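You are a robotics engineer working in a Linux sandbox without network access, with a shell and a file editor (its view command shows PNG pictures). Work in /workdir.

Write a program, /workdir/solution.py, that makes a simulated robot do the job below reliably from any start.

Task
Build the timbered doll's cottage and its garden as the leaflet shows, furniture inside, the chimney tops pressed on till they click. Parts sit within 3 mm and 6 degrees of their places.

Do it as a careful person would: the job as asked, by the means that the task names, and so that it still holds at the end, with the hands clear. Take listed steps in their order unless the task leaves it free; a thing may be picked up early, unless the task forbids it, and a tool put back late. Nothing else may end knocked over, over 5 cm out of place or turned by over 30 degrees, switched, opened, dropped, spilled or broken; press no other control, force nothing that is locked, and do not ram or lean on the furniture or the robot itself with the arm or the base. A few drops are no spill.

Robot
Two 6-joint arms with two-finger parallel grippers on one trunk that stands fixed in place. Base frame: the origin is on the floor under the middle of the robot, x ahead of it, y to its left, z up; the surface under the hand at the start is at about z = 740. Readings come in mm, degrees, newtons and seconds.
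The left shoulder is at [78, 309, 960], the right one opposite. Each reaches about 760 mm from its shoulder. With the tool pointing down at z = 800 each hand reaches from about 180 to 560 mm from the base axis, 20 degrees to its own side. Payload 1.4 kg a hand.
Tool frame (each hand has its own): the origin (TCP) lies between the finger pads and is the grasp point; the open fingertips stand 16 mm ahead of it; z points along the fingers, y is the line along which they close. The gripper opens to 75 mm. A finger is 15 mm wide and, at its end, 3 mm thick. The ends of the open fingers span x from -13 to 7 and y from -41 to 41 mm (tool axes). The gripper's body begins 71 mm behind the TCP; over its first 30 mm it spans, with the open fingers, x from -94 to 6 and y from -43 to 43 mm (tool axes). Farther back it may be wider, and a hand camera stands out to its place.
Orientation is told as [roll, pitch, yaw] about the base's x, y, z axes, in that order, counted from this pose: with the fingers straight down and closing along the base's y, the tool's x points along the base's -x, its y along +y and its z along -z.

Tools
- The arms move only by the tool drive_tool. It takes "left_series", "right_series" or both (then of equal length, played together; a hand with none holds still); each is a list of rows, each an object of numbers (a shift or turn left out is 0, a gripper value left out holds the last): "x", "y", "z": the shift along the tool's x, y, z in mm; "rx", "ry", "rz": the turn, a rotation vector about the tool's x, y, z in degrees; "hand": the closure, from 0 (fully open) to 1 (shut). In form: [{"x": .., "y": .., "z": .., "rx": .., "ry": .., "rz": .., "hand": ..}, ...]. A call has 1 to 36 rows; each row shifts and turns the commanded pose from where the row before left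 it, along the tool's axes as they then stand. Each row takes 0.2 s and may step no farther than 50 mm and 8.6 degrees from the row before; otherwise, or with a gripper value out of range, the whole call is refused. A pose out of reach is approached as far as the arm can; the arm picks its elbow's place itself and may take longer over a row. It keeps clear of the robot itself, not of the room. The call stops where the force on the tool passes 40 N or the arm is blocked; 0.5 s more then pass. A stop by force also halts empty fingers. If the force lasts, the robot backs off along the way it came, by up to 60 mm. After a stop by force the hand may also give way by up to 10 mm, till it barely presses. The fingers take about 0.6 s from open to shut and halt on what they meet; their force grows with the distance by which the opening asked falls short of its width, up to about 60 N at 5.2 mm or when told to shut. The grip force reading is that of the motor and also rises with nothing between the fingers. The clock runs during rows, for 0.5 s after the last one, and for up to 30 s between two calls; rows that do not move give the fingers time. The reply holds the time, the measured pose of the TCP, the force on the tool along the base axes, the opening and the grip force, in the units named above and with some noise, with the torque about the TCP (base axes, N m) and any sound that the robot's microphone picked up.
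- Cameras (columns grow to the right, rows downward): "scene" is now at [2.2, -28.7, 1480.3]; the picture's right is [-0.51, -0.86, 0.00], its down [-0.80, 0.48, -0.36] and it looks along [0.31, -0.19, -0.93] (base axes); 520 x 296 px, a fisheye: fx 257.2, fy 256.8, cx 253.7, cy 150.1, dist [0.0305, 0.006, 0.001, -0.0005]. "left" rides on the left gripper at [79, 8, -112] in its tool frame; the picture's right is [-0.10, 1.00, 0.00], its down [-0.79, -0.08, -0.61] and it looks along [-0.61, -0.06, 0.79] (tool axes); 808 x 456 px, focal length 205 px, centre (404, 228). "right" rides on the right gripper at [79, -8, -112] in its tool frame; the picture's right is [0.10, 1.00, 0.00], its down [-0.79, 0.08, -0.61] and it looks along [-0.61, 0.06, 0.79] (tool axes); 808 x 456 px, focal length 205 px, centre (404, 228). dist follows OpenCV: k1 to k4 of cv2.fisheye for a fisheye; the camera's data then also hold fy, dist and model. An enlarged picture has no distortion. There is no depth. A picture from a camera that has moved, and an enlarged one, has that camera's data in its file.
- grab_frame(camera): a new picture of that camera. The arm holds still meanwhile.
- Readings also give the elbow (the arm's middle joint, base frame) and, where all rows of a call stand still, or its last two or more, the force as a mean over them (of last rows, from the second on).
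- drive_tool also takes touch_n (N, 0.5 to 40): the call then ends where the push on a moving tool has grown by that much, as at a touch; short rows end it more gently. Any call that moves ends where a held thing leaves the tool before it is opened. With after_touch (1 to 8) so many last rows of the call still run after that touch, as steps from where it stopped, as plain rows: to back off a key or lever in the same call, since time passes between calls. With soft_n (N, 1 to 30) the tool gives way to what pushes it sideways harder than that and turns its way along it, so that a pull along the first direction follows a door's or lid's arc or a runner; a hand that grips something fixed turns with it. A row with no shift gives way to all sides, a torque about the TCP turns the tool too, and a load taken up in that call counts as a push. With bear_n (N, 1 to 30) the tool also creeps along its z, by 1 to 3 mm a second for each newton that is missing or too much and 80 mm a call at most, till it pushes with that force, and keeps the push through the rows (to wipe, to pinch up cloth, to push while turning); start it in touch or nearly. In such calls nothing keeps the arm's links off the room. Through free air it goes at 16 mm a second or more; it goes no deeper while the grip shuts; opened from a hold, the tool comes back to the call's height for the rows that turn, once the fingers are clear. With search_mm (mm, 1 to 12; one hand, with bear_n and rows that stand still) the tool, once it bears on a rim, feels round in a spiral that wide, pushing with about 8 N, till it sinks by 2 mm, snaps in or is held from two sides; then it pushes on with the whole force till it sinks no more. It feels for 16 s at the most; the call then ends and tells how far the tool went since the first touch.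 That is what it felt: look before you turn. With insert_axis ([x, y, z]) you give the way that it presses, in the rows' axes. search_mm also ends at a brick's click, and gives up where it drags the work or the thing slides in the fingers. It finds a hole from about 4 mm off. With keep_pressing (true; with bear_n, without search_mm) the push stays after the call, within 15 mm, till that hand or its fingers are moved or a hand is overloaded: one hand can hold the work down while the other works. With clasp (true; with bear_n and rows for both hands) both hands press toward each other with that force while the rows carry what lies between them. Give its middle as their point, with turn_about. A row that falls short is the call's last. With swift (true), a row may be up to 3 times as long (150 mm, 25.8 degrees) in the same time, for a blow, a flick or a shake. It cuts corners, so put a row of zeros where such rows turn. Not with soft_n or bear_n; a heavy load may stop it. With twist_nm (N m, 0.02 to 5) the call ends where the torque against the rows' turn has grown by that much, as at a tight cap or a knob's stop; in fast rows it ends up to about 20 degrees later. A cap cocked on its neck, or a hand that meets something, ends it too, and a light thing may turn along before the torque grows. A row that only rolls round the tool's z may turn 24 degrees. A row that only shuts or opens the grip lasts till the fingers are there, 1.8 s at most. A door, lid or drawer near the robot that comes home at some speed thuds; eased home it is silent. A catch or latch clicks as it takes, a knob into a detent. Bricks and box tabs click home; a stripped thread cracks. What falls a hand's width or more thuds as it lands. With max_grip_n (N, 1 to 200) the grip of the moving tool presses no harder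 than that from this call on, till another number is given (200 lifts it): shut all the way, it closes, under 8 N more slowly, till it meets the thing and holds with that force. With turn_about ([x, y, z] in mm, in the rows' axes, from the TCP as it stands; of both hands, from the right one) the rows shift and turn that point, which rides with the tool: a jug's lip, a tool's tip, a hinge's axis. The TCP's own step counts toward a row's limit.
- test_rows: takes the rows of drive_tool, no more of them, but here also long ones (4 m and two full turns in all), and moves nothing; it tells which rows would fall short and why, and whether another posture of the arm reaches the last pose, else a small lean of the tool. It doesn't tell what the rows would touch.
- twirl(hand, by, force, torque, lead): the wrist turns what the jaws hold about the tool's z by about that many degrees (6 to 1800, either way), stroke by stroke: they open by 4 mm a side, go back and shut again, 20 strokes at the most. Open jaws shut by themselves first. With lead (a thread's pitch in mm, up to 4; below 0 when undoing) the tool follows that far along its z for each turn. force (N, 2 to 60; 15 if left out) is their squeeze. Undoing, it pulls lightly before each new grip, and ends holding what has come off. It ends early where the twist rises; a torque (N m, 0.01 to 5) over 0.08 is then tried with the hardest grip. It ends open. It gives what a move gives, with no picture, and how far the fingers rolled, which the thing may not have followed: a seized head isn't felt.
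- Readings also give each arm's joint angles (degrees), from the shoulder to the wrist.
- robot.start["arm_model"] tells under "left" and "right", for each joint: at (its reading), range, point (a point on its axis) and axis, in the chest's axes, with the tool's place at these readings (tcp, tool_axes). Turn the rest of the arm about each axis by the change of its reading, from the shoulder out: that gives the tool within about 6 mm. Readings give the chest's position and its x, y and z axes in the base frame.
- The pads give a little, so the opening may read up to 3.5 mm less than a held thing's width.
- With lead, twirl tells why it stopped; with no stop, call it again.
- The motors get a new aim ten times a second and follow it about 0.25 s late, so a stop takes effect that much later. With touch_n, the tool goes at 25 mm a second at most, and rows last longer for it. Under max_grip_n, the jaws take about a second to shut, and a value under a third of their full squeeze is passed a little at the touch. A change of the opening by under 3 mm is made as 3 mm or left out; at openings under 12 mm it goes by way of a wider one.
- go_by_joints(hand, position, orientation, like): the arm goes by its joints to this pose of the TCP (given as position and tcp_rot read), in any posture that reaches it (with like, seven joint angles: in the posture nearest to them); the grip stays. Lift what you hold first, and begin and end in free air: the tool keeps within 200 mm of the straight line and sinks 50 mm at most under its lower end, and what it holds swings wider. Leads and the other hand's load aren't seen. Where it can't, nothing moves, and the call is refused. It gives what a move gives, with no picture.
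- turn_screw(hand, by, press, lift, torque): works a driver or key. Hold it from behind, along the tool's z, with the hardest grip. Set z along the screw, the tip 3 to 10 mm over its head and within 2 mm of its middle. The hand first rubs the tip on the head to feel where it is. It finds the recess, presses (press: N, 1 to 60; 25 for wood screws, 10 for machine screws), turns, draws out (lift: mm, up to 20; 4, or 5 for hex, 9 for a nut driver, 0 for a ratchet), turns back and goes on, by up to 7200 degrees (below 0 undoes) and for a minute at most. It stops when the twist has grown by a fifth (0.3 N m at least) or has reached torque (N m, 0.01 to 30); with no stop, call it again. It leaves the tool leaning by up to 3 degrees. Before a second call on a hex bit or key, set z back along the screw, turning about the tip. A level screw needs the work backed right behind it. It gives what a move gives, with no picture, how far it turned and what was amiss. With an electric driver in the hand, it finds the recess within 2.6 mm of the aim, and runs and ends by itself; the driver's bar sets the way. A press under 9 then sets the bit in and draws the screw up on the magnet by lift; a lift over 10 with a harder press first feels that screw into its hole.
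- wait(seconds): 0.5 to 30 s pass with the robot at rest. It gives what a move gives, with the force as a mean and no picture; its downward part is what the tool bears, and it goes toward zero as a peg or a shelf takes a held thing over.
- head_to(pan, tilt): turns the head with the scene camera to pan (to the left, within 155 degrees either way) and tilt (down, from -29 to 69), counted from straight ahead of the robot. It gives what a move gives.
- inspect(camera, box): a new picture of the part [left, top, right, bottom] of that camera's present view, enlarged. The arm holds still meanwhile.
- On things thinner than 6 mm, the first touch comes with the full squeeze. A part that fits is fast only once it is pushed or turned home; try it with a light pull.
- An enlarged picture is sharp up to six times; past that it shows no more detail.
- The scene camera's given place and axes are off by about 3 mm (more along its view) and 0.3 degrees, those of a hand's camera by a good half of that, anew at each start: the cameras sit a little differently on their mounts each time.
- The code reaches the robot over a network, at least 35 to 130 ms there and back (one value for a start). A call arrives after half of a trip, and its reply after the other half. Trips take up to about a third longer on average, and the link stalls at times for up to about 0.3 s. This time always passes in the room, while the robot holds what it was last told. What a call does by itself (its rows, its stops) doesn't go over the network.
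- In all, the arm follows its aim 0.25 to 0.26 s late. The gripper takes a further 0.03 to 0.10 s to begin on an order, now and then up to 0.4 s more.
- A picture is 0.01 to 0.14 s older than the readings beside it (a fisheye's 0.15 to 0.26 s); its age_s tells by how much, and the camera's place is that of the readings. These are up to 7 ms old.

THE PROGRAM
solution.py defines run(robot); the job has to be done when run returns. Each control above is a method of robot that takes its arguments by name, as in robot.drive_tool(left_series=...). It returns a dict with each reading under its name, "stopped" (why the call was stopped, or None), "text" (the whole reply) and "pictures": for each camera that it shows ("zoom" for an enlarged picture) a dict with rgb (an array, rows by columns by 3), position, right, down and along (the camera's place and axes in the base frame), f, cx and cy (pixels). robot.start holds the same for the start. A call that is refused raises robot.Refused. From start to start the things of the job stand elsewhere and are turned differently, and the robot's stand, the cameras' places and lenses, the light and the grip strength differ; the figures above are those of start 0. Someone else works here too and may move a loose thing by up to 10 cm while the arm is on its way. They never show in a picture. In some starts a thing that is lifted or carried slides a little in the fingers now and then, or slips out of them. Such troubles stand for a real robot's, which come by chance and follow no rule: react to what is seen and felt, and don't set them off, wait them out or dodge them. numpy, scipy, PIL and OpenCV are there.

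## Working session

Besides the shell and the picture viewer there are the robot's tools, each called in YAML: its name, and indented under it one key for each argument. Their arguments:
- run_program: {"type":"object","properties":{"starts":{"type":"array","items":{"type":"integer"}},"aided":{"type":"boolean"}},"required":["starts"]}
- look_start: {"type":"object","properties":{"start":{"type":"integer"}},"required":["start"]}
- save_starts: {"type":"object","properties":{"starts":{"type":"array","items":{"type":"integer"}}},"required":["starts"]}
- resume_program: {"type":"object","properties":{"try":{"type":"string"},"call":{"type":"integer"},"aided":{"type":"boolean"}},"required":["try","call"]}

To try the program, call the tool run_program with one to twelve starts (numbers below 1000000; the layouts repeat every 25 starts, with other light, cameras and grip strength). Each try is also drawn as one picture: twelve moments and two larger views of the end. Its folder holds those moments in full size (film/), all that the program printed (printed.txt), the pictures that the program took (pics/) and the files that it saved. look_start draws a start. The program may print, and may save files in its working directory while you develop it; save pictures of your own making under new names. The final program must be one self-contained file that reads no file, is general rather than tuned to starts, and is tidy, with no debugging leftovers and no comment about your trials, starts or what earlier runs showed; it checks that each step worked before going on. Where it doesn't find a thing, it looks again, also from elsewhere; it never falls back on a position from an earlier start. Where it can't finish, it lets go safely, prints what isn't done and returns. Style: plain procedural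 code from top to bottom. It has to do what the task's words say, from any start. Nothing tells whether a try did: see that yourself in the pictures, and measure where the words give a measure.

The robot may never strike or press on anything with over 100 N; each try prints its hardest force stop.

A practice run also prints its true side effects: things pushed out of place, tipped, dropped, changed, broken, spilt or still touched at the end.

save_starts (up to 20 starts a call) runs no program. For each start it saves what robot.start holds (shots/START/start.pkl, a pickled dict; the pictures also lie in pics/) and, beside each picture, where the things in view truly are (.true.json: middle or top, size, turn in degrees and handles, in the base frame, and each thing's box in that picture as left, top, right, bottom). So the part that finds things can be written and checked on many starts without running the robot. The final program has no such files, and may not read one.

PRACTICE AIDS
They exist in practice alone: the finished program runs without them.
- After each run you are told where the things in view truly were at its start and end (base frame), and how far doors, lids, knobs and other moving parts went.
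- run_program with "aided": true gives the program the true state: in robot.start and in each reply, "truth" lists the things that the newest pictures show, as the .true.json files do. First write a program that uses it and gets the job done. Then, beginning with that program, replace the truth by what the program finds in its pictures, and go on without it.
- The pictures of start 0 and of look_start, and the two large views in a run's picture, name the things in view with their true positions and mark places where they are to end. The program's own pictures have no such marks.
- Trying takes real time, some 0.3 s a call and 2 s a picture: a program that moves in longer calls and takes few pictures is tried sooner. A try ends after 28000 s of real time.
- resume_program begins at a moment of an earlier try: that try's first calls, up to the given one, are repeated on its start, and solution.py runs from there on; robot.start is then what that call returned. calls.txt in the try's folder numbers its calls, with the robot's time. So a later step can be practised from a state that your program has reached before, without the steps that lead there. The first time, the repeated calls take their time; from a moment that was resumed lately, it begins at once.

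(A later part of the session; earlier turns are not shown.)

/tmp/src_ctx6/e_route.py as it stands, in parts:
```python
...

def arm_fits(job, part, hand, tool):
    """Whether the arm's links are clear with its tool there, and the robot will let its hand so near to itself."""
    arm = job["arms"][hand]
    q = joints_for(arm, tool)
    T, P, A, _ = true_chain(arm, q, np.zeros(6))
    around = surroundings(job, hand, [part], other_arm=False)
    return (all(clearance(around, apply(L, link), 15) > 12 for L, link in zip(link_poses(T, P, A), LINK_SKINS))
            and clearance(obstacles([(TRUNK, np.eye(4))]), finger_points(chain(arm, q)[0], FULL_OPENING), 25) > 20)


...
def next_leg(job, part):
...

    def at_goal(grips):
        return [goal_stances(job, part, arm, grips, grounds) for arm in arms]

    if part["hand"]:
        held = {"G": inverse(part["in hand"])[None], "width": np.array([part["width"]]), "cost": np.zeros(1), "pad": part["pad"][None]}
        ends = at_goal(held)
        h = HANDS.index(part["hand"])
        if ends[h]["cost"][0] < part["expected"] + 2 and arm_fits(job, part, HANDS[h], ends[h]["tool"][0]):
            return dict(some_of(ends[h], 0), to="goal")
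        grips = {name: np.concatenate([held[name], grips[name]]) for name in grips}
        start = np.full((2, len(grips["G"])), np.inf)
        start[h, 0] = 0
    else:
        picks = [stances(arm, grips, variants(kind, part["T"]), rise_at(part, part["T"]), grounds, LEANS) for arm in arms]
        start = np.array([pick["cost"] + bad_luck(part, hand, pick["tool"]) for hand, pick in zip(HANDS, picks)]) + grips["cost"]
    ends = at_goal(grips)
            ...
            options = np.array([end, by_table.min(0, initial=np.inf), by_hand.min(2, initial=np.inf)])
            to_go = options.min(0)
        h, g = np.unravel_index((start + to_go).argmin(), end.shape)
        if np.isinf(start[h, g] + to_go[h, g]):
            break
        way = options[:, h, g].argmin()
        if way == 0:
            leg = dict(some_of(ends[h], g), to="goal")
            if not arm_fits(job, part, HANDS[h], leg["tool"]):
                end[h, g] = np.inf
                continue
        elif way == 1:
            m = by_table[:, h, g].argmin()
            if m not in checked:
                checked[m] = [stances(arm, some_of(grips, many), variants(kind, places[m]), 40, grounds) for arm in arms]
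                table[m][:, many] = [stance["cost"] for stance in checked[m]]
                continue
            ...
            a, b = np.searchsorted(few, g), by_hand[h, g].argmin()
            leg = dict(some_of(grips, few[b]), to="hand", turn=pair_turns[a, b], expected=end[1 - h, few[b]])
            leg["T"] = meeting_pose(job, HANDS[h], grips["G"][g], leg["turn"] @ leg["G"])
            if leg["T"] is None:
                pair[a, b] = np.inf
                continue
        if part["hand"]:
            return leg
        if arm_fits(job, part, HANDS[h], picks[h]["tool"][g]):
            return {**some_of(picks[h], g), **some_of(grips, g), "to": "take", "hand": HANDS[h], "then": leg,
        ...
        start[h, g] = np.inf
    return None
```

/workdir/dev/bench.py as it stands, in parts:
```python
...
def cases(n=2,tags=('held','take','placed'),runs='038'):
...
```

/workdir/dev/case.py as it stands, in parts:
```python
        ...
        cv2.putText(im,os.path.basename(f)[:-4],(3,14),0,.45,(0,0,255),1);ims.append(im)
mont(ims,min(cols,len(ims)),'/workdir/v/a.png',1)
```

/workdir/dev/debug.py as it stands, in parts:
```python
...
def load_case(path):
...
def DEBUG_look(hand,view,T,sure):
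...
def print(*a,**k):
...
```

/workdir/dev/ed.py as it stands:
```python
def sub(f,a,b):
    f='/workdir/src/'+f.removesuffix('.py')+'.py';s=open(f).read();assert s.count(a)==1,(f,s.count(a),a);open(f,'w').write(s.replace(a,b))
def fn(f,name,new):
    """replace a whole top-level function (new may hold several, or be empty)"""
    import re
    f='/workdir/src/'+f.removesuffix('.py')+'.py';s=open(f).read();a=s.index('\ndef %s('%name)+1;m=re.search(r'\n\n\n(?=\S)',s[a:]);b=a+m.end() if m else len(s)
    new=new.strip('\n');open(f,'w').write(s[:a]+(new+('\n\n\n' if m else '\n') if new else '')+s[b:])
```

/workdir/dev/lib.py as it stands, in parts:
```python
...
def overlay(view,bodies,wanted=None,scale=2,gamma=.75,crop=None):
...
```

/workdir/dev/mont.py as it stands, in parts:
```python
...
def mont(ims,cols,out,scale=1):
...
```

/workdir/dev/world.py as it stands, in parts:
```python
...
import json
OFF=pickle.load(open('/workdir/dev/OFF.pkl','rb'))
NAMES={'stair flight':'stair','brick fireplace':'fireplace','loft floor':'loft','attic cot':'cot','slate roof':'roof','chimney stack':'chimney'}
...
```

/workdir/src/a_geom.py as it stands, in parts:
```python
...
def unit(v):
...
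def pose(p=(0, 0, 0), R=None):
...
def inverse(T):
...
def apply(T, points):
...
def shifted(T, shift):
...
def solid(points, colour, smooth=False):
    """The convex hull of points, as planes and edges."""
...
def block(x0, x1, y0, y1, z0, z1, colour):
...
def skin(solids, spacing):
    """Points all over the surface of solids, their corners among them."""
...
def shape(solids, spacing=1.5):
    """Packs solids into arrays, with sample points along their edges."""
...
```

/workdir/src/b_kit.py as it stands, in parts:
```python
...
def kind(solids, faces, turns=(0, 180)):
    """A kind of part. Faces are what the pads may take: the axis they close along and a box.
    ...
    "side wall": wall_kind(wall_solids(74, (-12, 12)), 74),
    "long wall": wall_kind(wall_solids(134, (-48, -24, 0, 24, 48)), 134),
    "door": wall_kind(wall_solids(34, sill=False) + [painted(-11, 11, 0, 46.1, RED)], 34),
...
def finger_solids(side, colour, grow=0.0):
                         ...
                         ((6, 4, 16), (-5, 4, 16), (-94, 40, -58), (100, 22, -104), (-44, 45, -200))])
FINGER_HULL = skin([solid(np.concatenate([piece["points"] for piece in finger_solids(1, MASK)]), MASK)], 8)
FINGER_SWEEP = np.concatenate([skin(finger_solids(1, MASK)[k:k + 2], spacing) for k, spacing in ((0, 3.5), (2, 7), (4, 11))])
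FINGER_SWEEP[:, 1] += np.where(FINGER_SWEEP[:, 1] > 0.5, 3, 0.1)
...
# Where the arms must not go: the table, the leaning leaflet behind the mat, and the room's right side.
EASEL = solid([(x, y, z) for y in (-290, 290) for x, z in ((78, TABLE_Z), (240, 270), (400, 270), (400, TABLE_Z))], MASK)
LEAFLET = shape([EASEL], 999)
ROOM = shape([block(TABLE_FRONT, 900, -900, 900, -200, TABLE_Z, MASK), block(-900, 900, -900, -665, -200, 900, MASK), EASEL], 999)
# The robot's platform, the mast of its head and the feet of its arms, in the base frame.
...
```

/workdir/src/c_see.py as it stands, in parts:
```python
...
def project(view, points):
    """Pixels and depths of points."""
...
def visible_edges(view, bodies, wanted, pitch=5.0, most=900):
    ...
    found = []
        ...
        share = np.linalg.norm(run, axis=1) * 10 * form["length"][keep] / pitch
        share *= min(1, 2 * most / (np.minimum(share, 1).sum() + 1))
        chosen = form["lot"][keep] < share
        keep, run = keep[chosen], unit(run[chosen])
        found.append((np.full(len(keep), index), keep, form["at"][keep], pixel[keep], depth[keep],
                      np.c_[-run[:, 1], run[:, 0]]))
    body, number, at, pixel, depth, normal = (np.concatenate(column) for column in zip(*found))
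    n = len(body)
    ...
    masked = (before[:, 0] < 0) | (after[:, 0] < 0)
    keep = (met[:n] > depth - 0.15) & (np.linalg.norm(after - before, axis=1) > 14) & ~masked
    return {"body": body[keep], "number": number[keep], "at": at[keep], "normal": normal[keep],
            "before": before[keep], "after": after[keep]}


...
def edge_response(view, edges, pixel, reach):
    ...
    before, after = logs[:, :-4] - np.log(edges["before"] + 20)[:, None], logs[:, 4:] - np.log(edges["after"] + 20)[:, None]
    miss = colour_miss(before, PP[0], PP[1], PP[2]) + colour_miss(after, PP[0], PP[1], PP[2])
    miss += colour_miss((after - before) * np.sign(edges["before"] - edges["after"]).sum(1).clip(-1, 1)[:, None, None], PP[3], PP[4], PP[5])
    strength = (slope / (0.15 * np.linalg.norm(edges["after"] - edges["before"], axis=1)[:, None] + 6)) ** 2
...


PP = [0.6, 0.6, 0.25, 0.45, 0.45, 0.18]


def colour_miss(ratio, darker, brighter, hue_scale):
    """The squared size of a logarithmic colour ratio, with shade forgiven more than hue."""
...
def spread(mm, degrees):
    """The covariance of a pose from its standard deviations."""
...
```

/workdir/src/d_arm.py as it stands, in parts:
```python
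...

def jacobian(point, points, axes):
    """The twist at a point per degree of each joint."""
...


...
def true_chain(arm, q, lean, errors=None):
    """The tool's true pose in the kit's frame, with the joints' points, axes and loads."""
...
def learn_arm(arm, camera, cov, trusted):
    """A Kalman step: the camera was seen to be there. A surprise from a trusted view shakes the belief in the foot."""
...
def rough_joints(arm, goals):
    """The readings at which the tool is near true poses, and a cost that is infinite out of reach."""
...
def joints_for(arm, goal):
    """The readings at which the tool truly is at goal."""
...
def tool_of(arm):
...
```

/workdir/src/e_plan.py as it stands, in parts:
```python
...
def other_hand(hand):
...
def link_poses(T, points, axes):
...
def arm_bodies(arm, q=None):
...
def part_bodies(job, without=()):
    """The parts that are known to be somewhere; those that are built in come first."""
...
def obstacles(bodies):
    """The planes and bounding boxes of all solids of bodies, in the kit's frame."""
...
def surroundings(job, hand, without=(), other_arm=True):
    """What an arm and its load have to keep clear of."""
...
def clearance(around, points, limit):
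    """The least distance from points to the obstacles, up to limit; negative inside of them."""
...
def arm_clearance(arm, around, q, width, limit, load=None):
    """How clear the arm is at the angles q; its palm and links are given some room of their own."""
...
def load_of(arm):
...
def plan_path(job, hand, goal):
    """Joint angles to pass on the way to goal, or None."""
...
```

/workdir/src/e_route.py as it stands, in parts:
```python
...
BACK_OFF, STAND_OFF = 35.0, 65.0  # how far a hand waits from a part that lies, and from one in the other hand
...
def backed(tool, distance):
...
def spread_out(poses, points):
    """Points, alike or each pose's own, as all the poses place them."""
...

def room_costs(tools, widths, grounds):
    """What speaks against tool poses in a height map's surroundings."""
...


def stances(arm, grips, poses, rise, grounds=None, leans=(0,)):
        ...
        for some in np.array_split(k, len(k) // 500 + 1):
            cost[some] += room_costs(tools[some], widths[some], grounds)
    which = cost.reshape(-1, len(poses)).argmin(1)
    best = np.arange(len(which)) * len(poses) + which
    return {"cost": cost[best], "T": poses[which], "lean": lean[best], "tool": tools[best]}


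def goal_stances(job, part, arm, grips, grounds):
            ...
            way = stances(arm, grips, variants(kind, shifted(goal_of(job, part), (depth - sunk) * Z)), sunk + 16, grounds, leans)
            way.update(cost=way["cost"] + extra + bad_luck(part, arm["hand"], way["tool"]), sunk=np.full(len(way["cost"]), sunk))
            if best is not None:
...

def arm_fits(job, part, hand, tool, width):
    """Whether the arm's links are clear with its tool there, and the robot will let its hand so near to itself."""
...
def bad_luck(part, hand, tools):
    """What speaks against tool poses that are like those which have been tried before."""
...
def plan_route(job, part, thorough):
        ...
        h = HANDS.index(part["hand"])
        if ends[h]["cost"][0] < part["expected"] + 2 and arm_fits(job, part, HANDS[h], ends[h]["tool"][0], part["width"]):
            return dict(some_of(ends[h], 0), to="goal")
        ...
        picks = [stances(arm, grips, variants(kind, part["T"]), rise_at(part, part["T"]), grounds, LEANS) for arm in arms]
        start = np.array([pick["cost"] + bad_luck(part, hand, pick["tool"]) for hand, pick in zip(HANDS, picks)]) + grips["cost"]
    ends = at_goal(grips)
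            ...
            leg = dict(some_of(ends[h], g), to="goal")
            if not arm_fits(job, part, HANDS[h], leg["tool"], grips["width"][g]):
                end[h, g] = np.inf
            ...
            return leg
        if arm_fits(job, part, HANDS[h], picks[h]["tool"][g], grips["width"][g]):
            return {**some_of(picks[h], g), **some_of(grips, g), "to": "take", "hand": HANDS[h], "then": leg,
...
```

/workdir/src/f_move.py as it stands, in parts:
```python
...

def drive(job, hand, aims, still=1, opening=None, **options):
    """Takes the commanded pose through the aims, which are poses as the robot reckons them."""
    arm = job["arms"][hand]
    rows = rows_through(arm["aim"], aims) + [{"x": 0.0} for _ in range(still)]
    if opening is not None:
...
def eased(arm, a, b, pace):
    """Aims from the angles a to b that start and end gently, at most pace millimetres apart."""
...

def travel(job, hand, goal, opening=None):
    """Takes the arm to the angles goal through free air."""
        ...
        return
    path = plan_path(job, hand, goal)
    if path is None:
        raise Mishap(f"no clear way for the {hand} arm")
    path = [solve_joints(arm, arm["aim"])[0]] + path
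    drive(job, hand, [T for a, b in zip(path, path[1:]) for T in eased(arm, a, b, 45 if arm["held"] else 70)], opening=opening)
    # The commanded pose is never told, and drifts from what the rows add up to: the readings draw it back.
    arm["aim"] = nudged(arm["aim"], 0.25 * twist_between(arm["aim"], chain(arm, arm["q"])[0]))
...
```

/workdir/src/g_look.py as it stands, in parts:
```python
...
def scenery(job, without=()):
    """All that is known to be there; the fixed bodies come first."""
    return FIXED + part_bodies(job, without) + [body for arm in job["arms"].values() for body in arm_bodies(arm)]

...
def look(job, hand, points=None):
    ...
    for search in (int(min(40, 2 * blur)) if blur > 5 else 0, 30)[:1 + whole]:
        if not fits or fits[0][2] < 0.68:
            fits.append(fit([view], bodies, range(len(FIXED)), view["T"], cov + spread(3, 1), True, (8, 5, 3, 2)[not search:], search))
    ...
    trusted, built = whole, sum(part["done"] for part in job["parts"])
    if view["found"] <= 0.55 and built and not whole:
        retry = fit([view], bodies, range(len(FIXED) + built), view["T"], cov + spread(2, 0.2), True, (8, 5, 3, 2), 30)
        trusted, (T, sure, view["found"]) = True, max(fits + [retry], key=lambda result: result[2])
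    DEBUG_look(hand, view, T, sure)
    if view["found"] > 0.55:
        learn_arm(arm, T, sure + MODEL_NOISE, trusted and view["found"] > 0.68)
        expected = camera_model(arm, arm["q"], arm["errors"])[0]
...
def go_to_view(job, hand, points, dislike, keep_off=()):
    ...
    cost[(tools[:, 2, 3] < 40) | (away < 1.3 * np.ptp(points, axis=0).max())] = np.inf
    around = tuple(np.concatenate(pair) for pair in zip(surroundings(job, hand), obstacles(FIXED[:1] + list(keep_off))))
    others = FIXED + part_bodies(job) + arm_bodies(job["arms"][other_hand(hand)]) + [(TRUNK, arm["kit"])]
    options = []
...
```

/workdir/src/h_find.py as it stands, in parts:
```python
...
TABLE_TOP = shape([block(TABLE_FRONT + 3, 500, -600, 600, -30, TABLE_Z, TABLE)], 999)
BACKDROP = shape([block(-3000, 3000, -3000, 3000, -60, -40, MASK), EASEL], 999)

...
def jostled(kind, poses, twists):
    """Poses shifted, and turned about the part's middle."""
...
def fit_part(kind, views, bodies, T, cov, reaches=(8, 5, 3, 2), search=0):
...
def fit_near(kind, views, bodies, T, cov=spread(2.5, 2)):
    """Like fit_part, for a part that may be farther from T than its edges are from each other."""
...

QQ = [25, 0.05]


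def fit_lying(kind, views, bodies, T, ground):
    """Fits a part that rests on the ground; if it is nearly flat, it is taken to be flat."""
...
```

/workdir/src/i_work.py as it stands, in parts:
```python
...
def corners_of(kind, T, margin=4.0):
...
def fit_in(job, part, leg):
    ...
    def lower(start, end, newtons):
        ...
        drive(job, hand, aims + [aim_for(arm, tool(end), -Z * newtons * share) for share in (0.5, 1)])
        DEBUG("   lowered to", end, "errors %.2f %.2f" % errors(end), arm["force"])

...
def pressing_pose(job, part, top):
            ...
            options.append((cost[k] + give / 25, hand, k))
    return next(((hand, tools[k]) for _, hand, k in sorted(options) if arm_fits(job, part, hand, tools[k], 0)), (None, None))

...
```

```bash
cd /workdir; python3 - <<'EOF'
import sys;sys.path.insert(0,'/workdir/dev')
from ed import *
sub('h_find','''QQ = [25, 0.05]


''','');sub('h_find','QQ[0]','25');sub('h_find','QQ[1]','0.03')
sub('c_see','''PP = [0.6, 0.6, 0.25, 0.45, 0.45, 0.18]


''','')
sub('c_see','''    miss = colour_miss(before, PP[0], PP[1], PP[2]) + colour_miss(after, PP[0], PP[1], PP[2])
    miss += colour_miss((after - before) * np.sign(edges["before"] - edges["after"]).sum(1).clip(-1, 1)[:, None, None], PP[3], PP[4], PP[5])''','''    fainter = (after - before) * np.sign((edges["before"] - edges["after"]).sum(1))[:, None, None]
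    miss = colour_miss(before, 1.2, 0.6, 0.28) + colour_miss(after, 1.2, 0.6, 0.28) + colour_miss(fainter, 1.0, 0.5, 0.22)''')
EOF
cat > dev/t.py <<'EOF'
from bench import *
rng=np.random.default_rng(1)
for f in cases(1)[int(sys.argv[1])::2]:
    c=load_case(f);kind=KINDS[c['kind']];V=c['views'];B=c['bodies']
    if c['kind'] not in('stair','cot','fence','gable','long wall','barrel','tree'): continue
    T,cov,fd=fit_part(kind,V,B,c['T'],spread(2,2),(5,3,2))
    G=jostled(kind,T[None],np.r_[rng.normal(0,1.8,3),np.radians(rng.normal(0,1.5,3))][None])[0]
    T2,_,f2=fit_near(kind,V,B,G)
    d=apply(T2,kind['middle'])-apply(T,kind['middle'])
    if len(V)==1: s=unit(V[0]['T'][:3,3]-T[:3,3]);d=d-s*(d@s)
    if np.linalg.norm(d)>.7 or fd<.5: print(f[18:].replace('/dbg',''),len(V),'%.2f %.2f'%(fd,f2),d,np.sqrt(np.diag(cov))[:3])
EOF
python3 dev/t.py 0 > v/b1.txt & python3 dev/t.py 1 > v/b2.txt; wait; cat v/b1.txt v/b2.txt
```

```text
start1/0139_stair_held.pkl 2 0.21 0.43 [-2.53 -0.4   0.76] [0.52 0.3  0.35]
start14/0119_stair_take.pkl 1 0.27 0.58 [ 0.95 -0.18  0.15] [0.55 0.46 1.71]
start14/0299_longwall_take.pkl 1 0.49 0.49 [0.01 0.73 0.84] [0.14 1.41 0.87]
start14/2097_tree_take.pkl 1 0.25 0.37 [-0.26  0.07 -0.4 ] [0.71 0.94 0.78]
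start14/2212_fence_held.pkl 2 0.69 0.64 [-0.66  0.1   0.51] [0.18 0.16 0.22]
start5/0081_stair_take.pkl 1 0.87 0.87 [-1.59  1.38 -1.97] [0.34 0.26 0.62]
start8/1318_fence_take.pkl 1 0.71 0.61 [ 0.06 -5.14  2.13] [0.13 0.6  0.85]
start1/0280_stair_placed.pkl 2 0.33 0.33 [-0.19 -0.13 -0.15] [0.39 0.29 0.41]
start1/0485_longwall_take.pkl 1 0.54 0.62 [-0.14 -0.51 -0.47] [0.14 1.24 1.06]
start1/1480_tree_held.pkl 1 0.00 0.00 [-0.07  0.62 -0.06] [2. 2. 2.]
start14/0136_stair_held.pkl 2 0.27 0.52 [-4.64  5.57 -6.35] [0.4  0.32 0.36]
start14/0616_cot_take.pkl 1 0.43 0.47 [-1.07 -0.33 -0.9 ] [0.36 0.15 0.51]
start14/1940_barrel_held.pkl 1 0.22 0.28 [-0.43 -0.36 -0.03] [0.2  0.21 1.94]
start5/0096_stair_held.pkl 2 0.59 0.51 [ 1.32 -0.11 -1.64] [0.32 0.19 0.25]
start8/0194_longwall_take.pkl 1 0.46 0.47 [-0.09  0.04 -0.05] [0.14 1.47 0.76]
start8/0518_gable_take.pkl 1 0.79 0.96 [-1.27  0.39  0.39] [0.12 1.03 1.04]
start8/1330_fence_held.pkl 2 0.64 0.58 [-0.02 -7.01  0.12] [0.18 0.16 0.22]
```

```bash
cd /workdir; cat > dev/t.py <<'EOF'
from bench import *
ims=[];size=380
for n in sys.argv[1].split(','):
    s,cl=n.split(':');f=sorted(glob.glob('/workdir/runs/%s_start%s/dbg/%s*'%(os.environ.get('RUN','038'),s,cl)))[-1];c=load_case(f);kind=KINDS[c['kind']]
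    T,cov,fd=fit_near(kind,c['views'],c['bodies'],c['T']);B=c['bodies']+[(kind['shape'],T)]
    for v in c['views']:
        p=project(v,corners_of(kind,T,6))[0].clip(0,v['size']);r=max(np.ptp(p,axis=0).max()/2,20);m=(p.min(0)+p.max(0))/2;s=size/2/r
        im=overlay(v,B,[len(B)-1],scale=s);im=cv2.getRectSubPix(cv2.copyMakeBorder(im,size,size,size,size,0),(size,size),tuple(float(u) for u in m*s+size))
        cv2.putText(im,n+' %.2f'%fd,(3,14),0,.45,(0,0,255),1);ims.append(im)
mont(ims,min(5,len(ims)),'/workdir/v/a.png',1)
EOF
cp dev/t.py dev/near.py; python3 dev/near.py 5:0096,14:0136,14:0119,14:0616,14:2097,8:0194,14:0897
```

```text
(no output)
```

View /workdir/v/a.png

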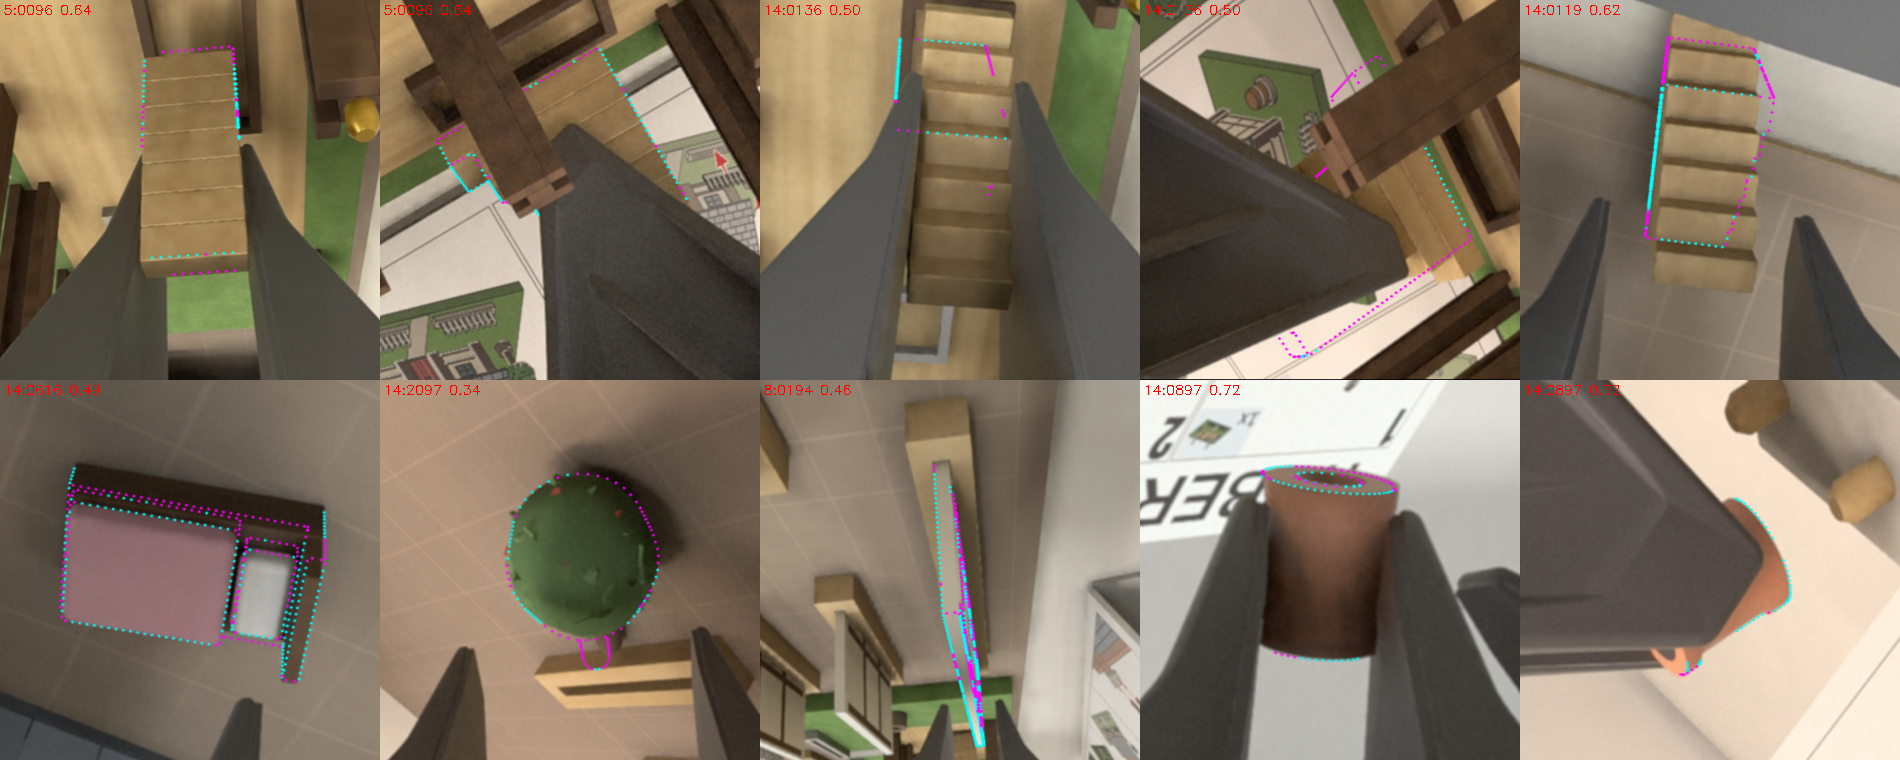

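```bash
cd /workdir; python3 - <<'EOF'
import sys;sys.path.insert(0,'/workdir/dev')
from ed import *
# --- edges: one point per cell
sub('c_see','''        share *= min(1, 2 * most / (np.minimum(share, 1).sum() + 1))
        chosen = form["lot"][keep] < share
        keep, run = keep[chosen], unit(run[chosen])
        found.append((np.full(len(keep), index), keep, form["at"][keep], pixel[keep], depth[keep],
                      np.c_[-run[:, 1], run[:, 0]]))
    body, number, at, pixel, depth, normal = (np.concatenate(column) for column in zip(*found))''','''        thinning = min(1, 2 * most / (np.minimum(share, 1).sum() + 1))
        cell = pitch * max(1 / thinning, share.mean() if len(share) else 0)
        chosen = form["lot"][keep] < share * thinning
        keep, run = keep[chosen], unit(run[chosen])
        found.append((np.full(len(keep), index), np.round(pixel[keep] / cell), form["at"][keep], pixel[keep], depth[keep],
                      np.c_[-run[:, 1], run[:, 0]]))
    body, cell, at, pixel, depth, normal = (np.concatenate(column) for column in zip(*found))''')
sub('c_see','''    keep = (met[:n] > depth - 0.15) & (np.linalg.norm(after - before, axis=1) > 14) & ~masked
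    return {"body": body[keep], "number": number[keep], "at": at[keep], "normal": normal[keep],
            "before": before[keep], "after": after[keep]}''','''    keep = np.flatnonzero((met[:n] > depth - 0.15) & (np.linalg.norm(after - before, axis=1) > 14) & ~masked)
    # Edges that fall together in the picture count once.
    keep = keep[np.unique(np.c_[body, cell][keep], axis=0, return_index=True)[1]]
    return {"body": body[keep], "at": at[keep], "normal": normal[keep], "before": before[keep], "after": after[keep]}''')
# --- room
sub('b_kit','''EASEL = solid([(x, y, z) for y in (-290, 290) for x, z in ((78, TABLE_Z), (240, 270), (400, 270), (400, TABLE_Z))], MASK)
LEAFLET = shape([EASEL], 999)
ROOM = shape([block(TABLE_FRONT, 900, -900, 900, -200, TABLE_Z, MASK), block(-900, 900, -900, -665, -200, 900, MASK), EASEL], 999)''',
'''# Parts may lie before the leaflet's ends, so only a hand that takes them may go there.
EASEL = [solid([(x, y, z) for y in (-half, half) for x, z in ((front, TABLE_Z), (240, 270), (400, 270), (400, TABLE_Z))], MASK)
         for half, front in ((170, 78), (290, 145), (290, 78))]
LEAFLET, AROUND_LEAFLET = shape(EASEL[:2], 999), shape(EASEL[2:], 999)
ROOM = shape([block(TABLE_FRONT, 900, -900, 900, -200, TABLE_Z, MASK), block(-900, 900, -900, -665, -200, 900, MASK)] + EASEL[:2], 999)''')
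sub('h_find','MASK), EASEL], 999)','MASK)] + EASEL[:2], 999)')
sub('g_look','obstacles(FIXED[:1] + list(keep_off))','obstacles([(AROUND_LEAFLET, np.eye(4)), *keep_off])')
sub('g_look','''    others = FIXED + part_bodies(job) + arm_bodies(job["arms"][other_hand(hand)]) + [(TRUNK, arm["kit"])]''','''    others = FIXED + part_bodies(job) + arm_bodies(job["arms"][other_hand(hand)]) + [(TRUNK, arm["kit"])]''')
sub('g_look','''    return FIXED + part_bodies(job, without) + [body for arm in job["arms"].values() for body in arm_bodies(arm)]''','''    robot = [body for arm in job["arms"].values() for body in arm_bodies(arm)] + [(TRUNK, inverse(job["kit"]))]
    return FIXED + part_bodies(job, without) + robot''')
sub('g_look','''    if view["found"] <= 0.55 and built and not whole:
        retry = fit([view], bodies, range(len(FIXED) + built), view["T"], cov + spread(2, 0.2), True, (8, 5, 3, 2), 30)
        trusted, (T, sure, view["found"]) = True, max(fits + [retry], key=lambda result: result[2])
    DEBUG_look(hand, view, T, sure)
    if view["found"] > 0.55:
        learn_arm(arm, T, sure + MODEL_NOISE, trusted and view["found"] > 0.68)''','''    if view["found"] <= 0.6 and built:
        fits += [fit([view], bodies, range(len(FIXED) + built), view["T"], cov + spread(2, 0.2), True, (8, 5, 3, 2), search)
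                 for search in (0, 30)]
        trusted, (T, sure, view["found"]) = True, max(fits, key=lambda result: result[2])
    DEBUG_look(hand, view, T, sure)
    if view["found"] > 0.55:
        learn_arm(arm, T, sure + MODEL_NOISE, trusted and view["found"] > 0.7)''')
sub('g_look','fits[0][2] < 0.68','fits[0][2] < 0.7')
# --- keep-out
sub('b_kit','''FINGER_HULL = skin([solid(np.concatenate([piece["points"] for piece in finger_solids(1, MASK)]), MASK)], 8)
''','''# What the robot keeps clear of itself: the hulls of the fingers, the palm, and the camera with some room.
FINGER_HULL = skin([solid(np.concatenate([piece["points"] for piece in finger_solids(1, MASK)]), MASK)], 9) + 0.01 * Y
HAND_HULL = np.r_[FINGER_HULL, FINGER_HULL * [1, -1, 1], skin(PALM[:-1] + [block(62, 110, -31, 31, -143, -94, MASK)], 18)]
HULL_OPENS = np.outer(np.sign(HAND_HULL[:, 1]) * (np.arange(len(HAND_HULL)) < 2 * len(FINGER_HULL)), Y / 2)
''')
sub('d_arm','''def jacobian(''','''def reckoned(arm, q):
    """The tool's poses at many sets of angles, as the robot reckons them."""
    T = np.eye(4)
    for point, axis, angles in zip(arm["points"], arm["axes"], np.radians(q - arm["at"]).T):
        joint = np.tile(np.eye(4), (len(q), 1, 1))
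        joint[:, :3, :3] = Rotation.from_rotvec(np.outer(angles, axis)).as_matrix()
        T = T @ pose(point) @ joint @ pose(-point)
    return T @ arm["tool"]


def jacobian(''')
sub('e_route','''def room_costs(''','''def trunk_room(aims, widths):
    """How far hands at reckoned poses are from the robot's platform and the feet of its arms, up to 50."""
    room, near = np.full(len(aims), 50.0), np.flatnonzero((aims[:, 0, 3] < 400) & (aims[:, 2, 3] < 1150))
    for some in np.array_split(near, len(near) // 300 + 1):
        x, y, z = np.moveaxis(spread_out(aims[some], HAND_HULL + HULL_OPENS * widths[some, None, None]), -1, 0)
        for beside, above in ((x - 160, np.maximum(z - 842, 785 - z)), (np.hypot(x - 60, np.abs(y) - 300) - 48, z - 985)):
            apart = np.where((beside > 0) & (above > 0), np.hypot(beside, above), np.maximum(beside, above))
            room[some] = np.minimum(room[some], apart.min(1))
    return room


def trunk_costs(arm, tools, widths):
    """What speaks against tool poses that the robot will hardly let its hand take, or come to."""
    rooms = [trunk_room(reckoned(arm, rough_joints(arm, backed(tools, back))[0] + SHOULDER_FRICTION), widths + 12) + back / 8
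             for back in (0, BACK_OFF)]
    return np.where(np.minimum(*rooms) > 2, np.clip((15 - np.minimum(*rooms)) / 3.5, 0, None) ** 2, np.inf)


def room_costs(''')
sub('e_route','''            cost[some] += room_costs(tools[some], widths[some], grounds)
''','''            cost[some] += room_costs(tools[some], widths[some], grounds)
        k = np.flatnonzero(np.isfinite(cost))
        if len(k):
            cost[k] += trunk_costs(arm, tools[k], widths[k])
''')
fn('e_route','arm_fits','''
def arm_fits(job, part, hand, tool):
    """Whether the arm's links are clear with its tool there."""
    arm = job["arms"][hand]
    T, P, A, _ = true_chain(arm, joints_for(arm, tool), np.zeros(6))
    around = surroundings(job, hand, [part], other_arm=False)
    return all(clearance(around, apply(L, link), 15) > 12 for L, link in zip(link_poses(T, P, A), LINK_SKINS))
''')
sub('e_route','ends[h]["tool"][0], part["width"]):','ends[h]["tool"][0]):')
s=open('/workdir/src/e_route.py').read();s=s.replace(', leg["tool"], grips["width"][g]):',', leg["tool"]):').replace('picks[h]["tool"][g], grips["width"][g]):','picks[h]["tool"][g]):');open('/workdir/src/e_route.py','w').write(s)
sub('i_work','arm_fits(job, part, hand, tools[k], 0)','arm_fits(job, part, hand, tools[k])')
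sub('e_route','''            way.update(cost=way["cost"] + extra + bad_luck(part, arm["hand"], way["tool"]), sunk=np.full(len(way["cost"]), sunk))''',
'''            blind = 4 * np.clip(way["tool"][:, 2, :3] @ arm["mount"][:3, 2] + 0.35, 0, None)
            way.update(cost=way["cost"] + extra + blind + bad_luck(part, arm["hand"], way["tool"]), sunk=np.full(len(blind), sunk))''')
sub('e_route','''        start = np.array([pick["cost"] + bad_luck(part, hand, pick["tool"]) for hand, pick in zip(HANDS, picks)]) + grips["cost"]''',
'''        # A light grip with leaning pads lifts a part straight only from over its middle.
        askew = np.linalg.norm((grips["pad"] - kind["middle"]) @ part["T"][:2, :3].T, axis=1) / 4
        start = grips["cost"] + [pick["cost"] + askew * (pick["lean"] != 0) + bad_luck(part, hand, pick["tool"])
                                 for hand, pick in zip(HANDS, picks)]''')
sub('f_move','''def drive(job, hand, aims, still=1, opening=None, **options):
    """Takes the commanded pose through the aims, which are poses as the robot reckons them."""
    arm = job["arms"][hand]
''','''def off_trunk(aim, width):
    """An aim, moved as little as need be to where the robot will let its hand go."""
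    if trunk_room(aim[None], np.array([width]))[0] >= 3:
        return aim
    moved = np.array([shifted(aim, distance * way) for distance in range(1, 26) for way in (X, Z)])
    return next(iter(moved[trunk_room(moved, np.full(len(moved), width)) >= 3]), aim)


def drive(job, hand, aims, still=1, opening=None, **options):
    """Takes the commanded pose through the aims, which are poses as the robot reckons them."""
    arm = job["arms"][hand]
    aims = [off_trunk(aim, arm["width"]) for aim in aims]
''')
sub('f_move','''def travel(''','''def room_around(job, hand):
    arm = job["arms"][hand]
    return arm_clearance(arm, surroundings(job, hand), arm["q"], arm["width"], TRAVEL_ROOM, load_of(arm))


def get_clear(job, hand):
    """Draws a hand that is close among things back or up, whichever way gives it the most room."""
    arm, around, tool = job["arms"][hand], surroundings(job, hand), tool_of(job["arms"][hand])
    ways = [Z, -tool[:3, 2], unit(1.01 * Z - tool[:3, 2]), *unit(job["dice"].normal(0, 1, (12, 3)) + Z - tool[:3, 2])]
    steps = [joints_for(arm, shifted(tool, 35 * way)) - joints_for(arm, tool) for way in ways]
    steps += [np.array([0, -4.0, 0, 0, 0, 0]), 45 * unit((arm["park"] - arm["q"]) * LEVERS) / LEVERS]

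    def room_along(step):
        rooms = np.array([arm_clearance(arm, around, arm["q"] + share * step, arm["width"], 20, load_of(arm))
                          for share in (0.1, 0.25, 0.5, 0.75, 1)])
        beyond = np.maximum(arm["range"][:, 0] + 2 - arm["q"] - step, arm["q"] + step + 2 - arm["range"][:, 1]).max() > 0
        return rooms.sum() + 8 * np.minimum(rooms - 1, 0).sum() - 1000 * beyond

    drive(job, hand, eased(arm, arm["q"], arm["q"] + max(steps, key=room_along) - SHOULDER_FRICTION, 14))


def travel(''')
sub('f_move','''    path = plan_path(job, hand, goal)
    if path is None:
''','''    path = plan_path(job, hand, goal)
    if path is None and room_around(job, hand) < TRAVEL_ROOM:
        get_clear(job, hand)
        path = plan_path(job, hand, goal)
    if path is None:
''')
EOF
grep -n "FINGER_HULL\|arm_fits" src/*.py dev/f*.py dev/world.py | cut -c1-150; sed -n 1,60p src/a_geom.py | grep -n "^def \|^[A-Z]"
```

```text
src/b_kit.py:236:FINGER_HULL = skin([solid(np.concatenate([piece["points"] for piece in finger_solids(1, MASK)]), MASK)], 9) + 0.01 * Y
src/b_kit.py:237:HAND_HULL = np.r_[FINGER_HULL, FINGER_HULL * [1, -1, 1], skin(PALM[:-1] + [block(62, 110, -31, 31, -143, -94, MASK)], 18)]
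src/b_kit.py:238:HULL_OPENS = np.outer(np.sign(HAND_HULL[:, 1]) * (np.arange(len(HAND_HULL)) < 2 * len(FINGER_HULL)), Y / 2)
src/e_route.py:266:def arm_fits(job, part, hand, tool):
src/e_route.py:307:        if ends[h]["cost"][0] < part["expected"] + 2 and arm_fits(job, part, HANDS[h], ends[h]["tool"][0]):
src/e_route.py:350:            if not arm_fits(job, part, HANDS[h], leg["tool"]):
src/e_route.py:360:            if not arm_fits(job, part, HANDS[h], leg["tool"]):
src/e_route.py:372:        if arm_fits(job, part, HANDS[h], picks[h]["tool"][g]):
src/i_work.py:331:    return next(((hand, tools[k]) for _, hand, k in sorted(options) if arm_fits(job, part, hand, tools[k])), (None, None))
src/y_run.py:76:        if np.isfinite(leg["cost"]) and arm_fits(job, part, part["hand"], leg["tool"], part["width"]):
dev/f9.py:10:        fits=[arm_fits(job,part,h,b['tool'][g],grips['width'][g]) for g in np.flatnonzero(np.isfinite(b['cost']))]
dev/f9.py:12:        f2=[arm_fits(job,part,h,d['tool'][g],grips['width'][g]) for g in k]
10:DOWN = np.diag([-1.0, 1.0, -1.0])
11:X, Y, Z = np.eye(3)
14:def unit(v):
19:def rodrigues(radians):
23:def turn(axis, degrees):
27:def rotvec(R):
31:def pose(p=(0, 0, 0), R=None):
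39:def flat_pose(x, y, z=0.0, yaw=0.0):
43:def inverse(T):
47:def apply(T, points):
51:def shifted(T, shift):
55:def turned(T, R, about):
59:def nudged(T, twist):
```

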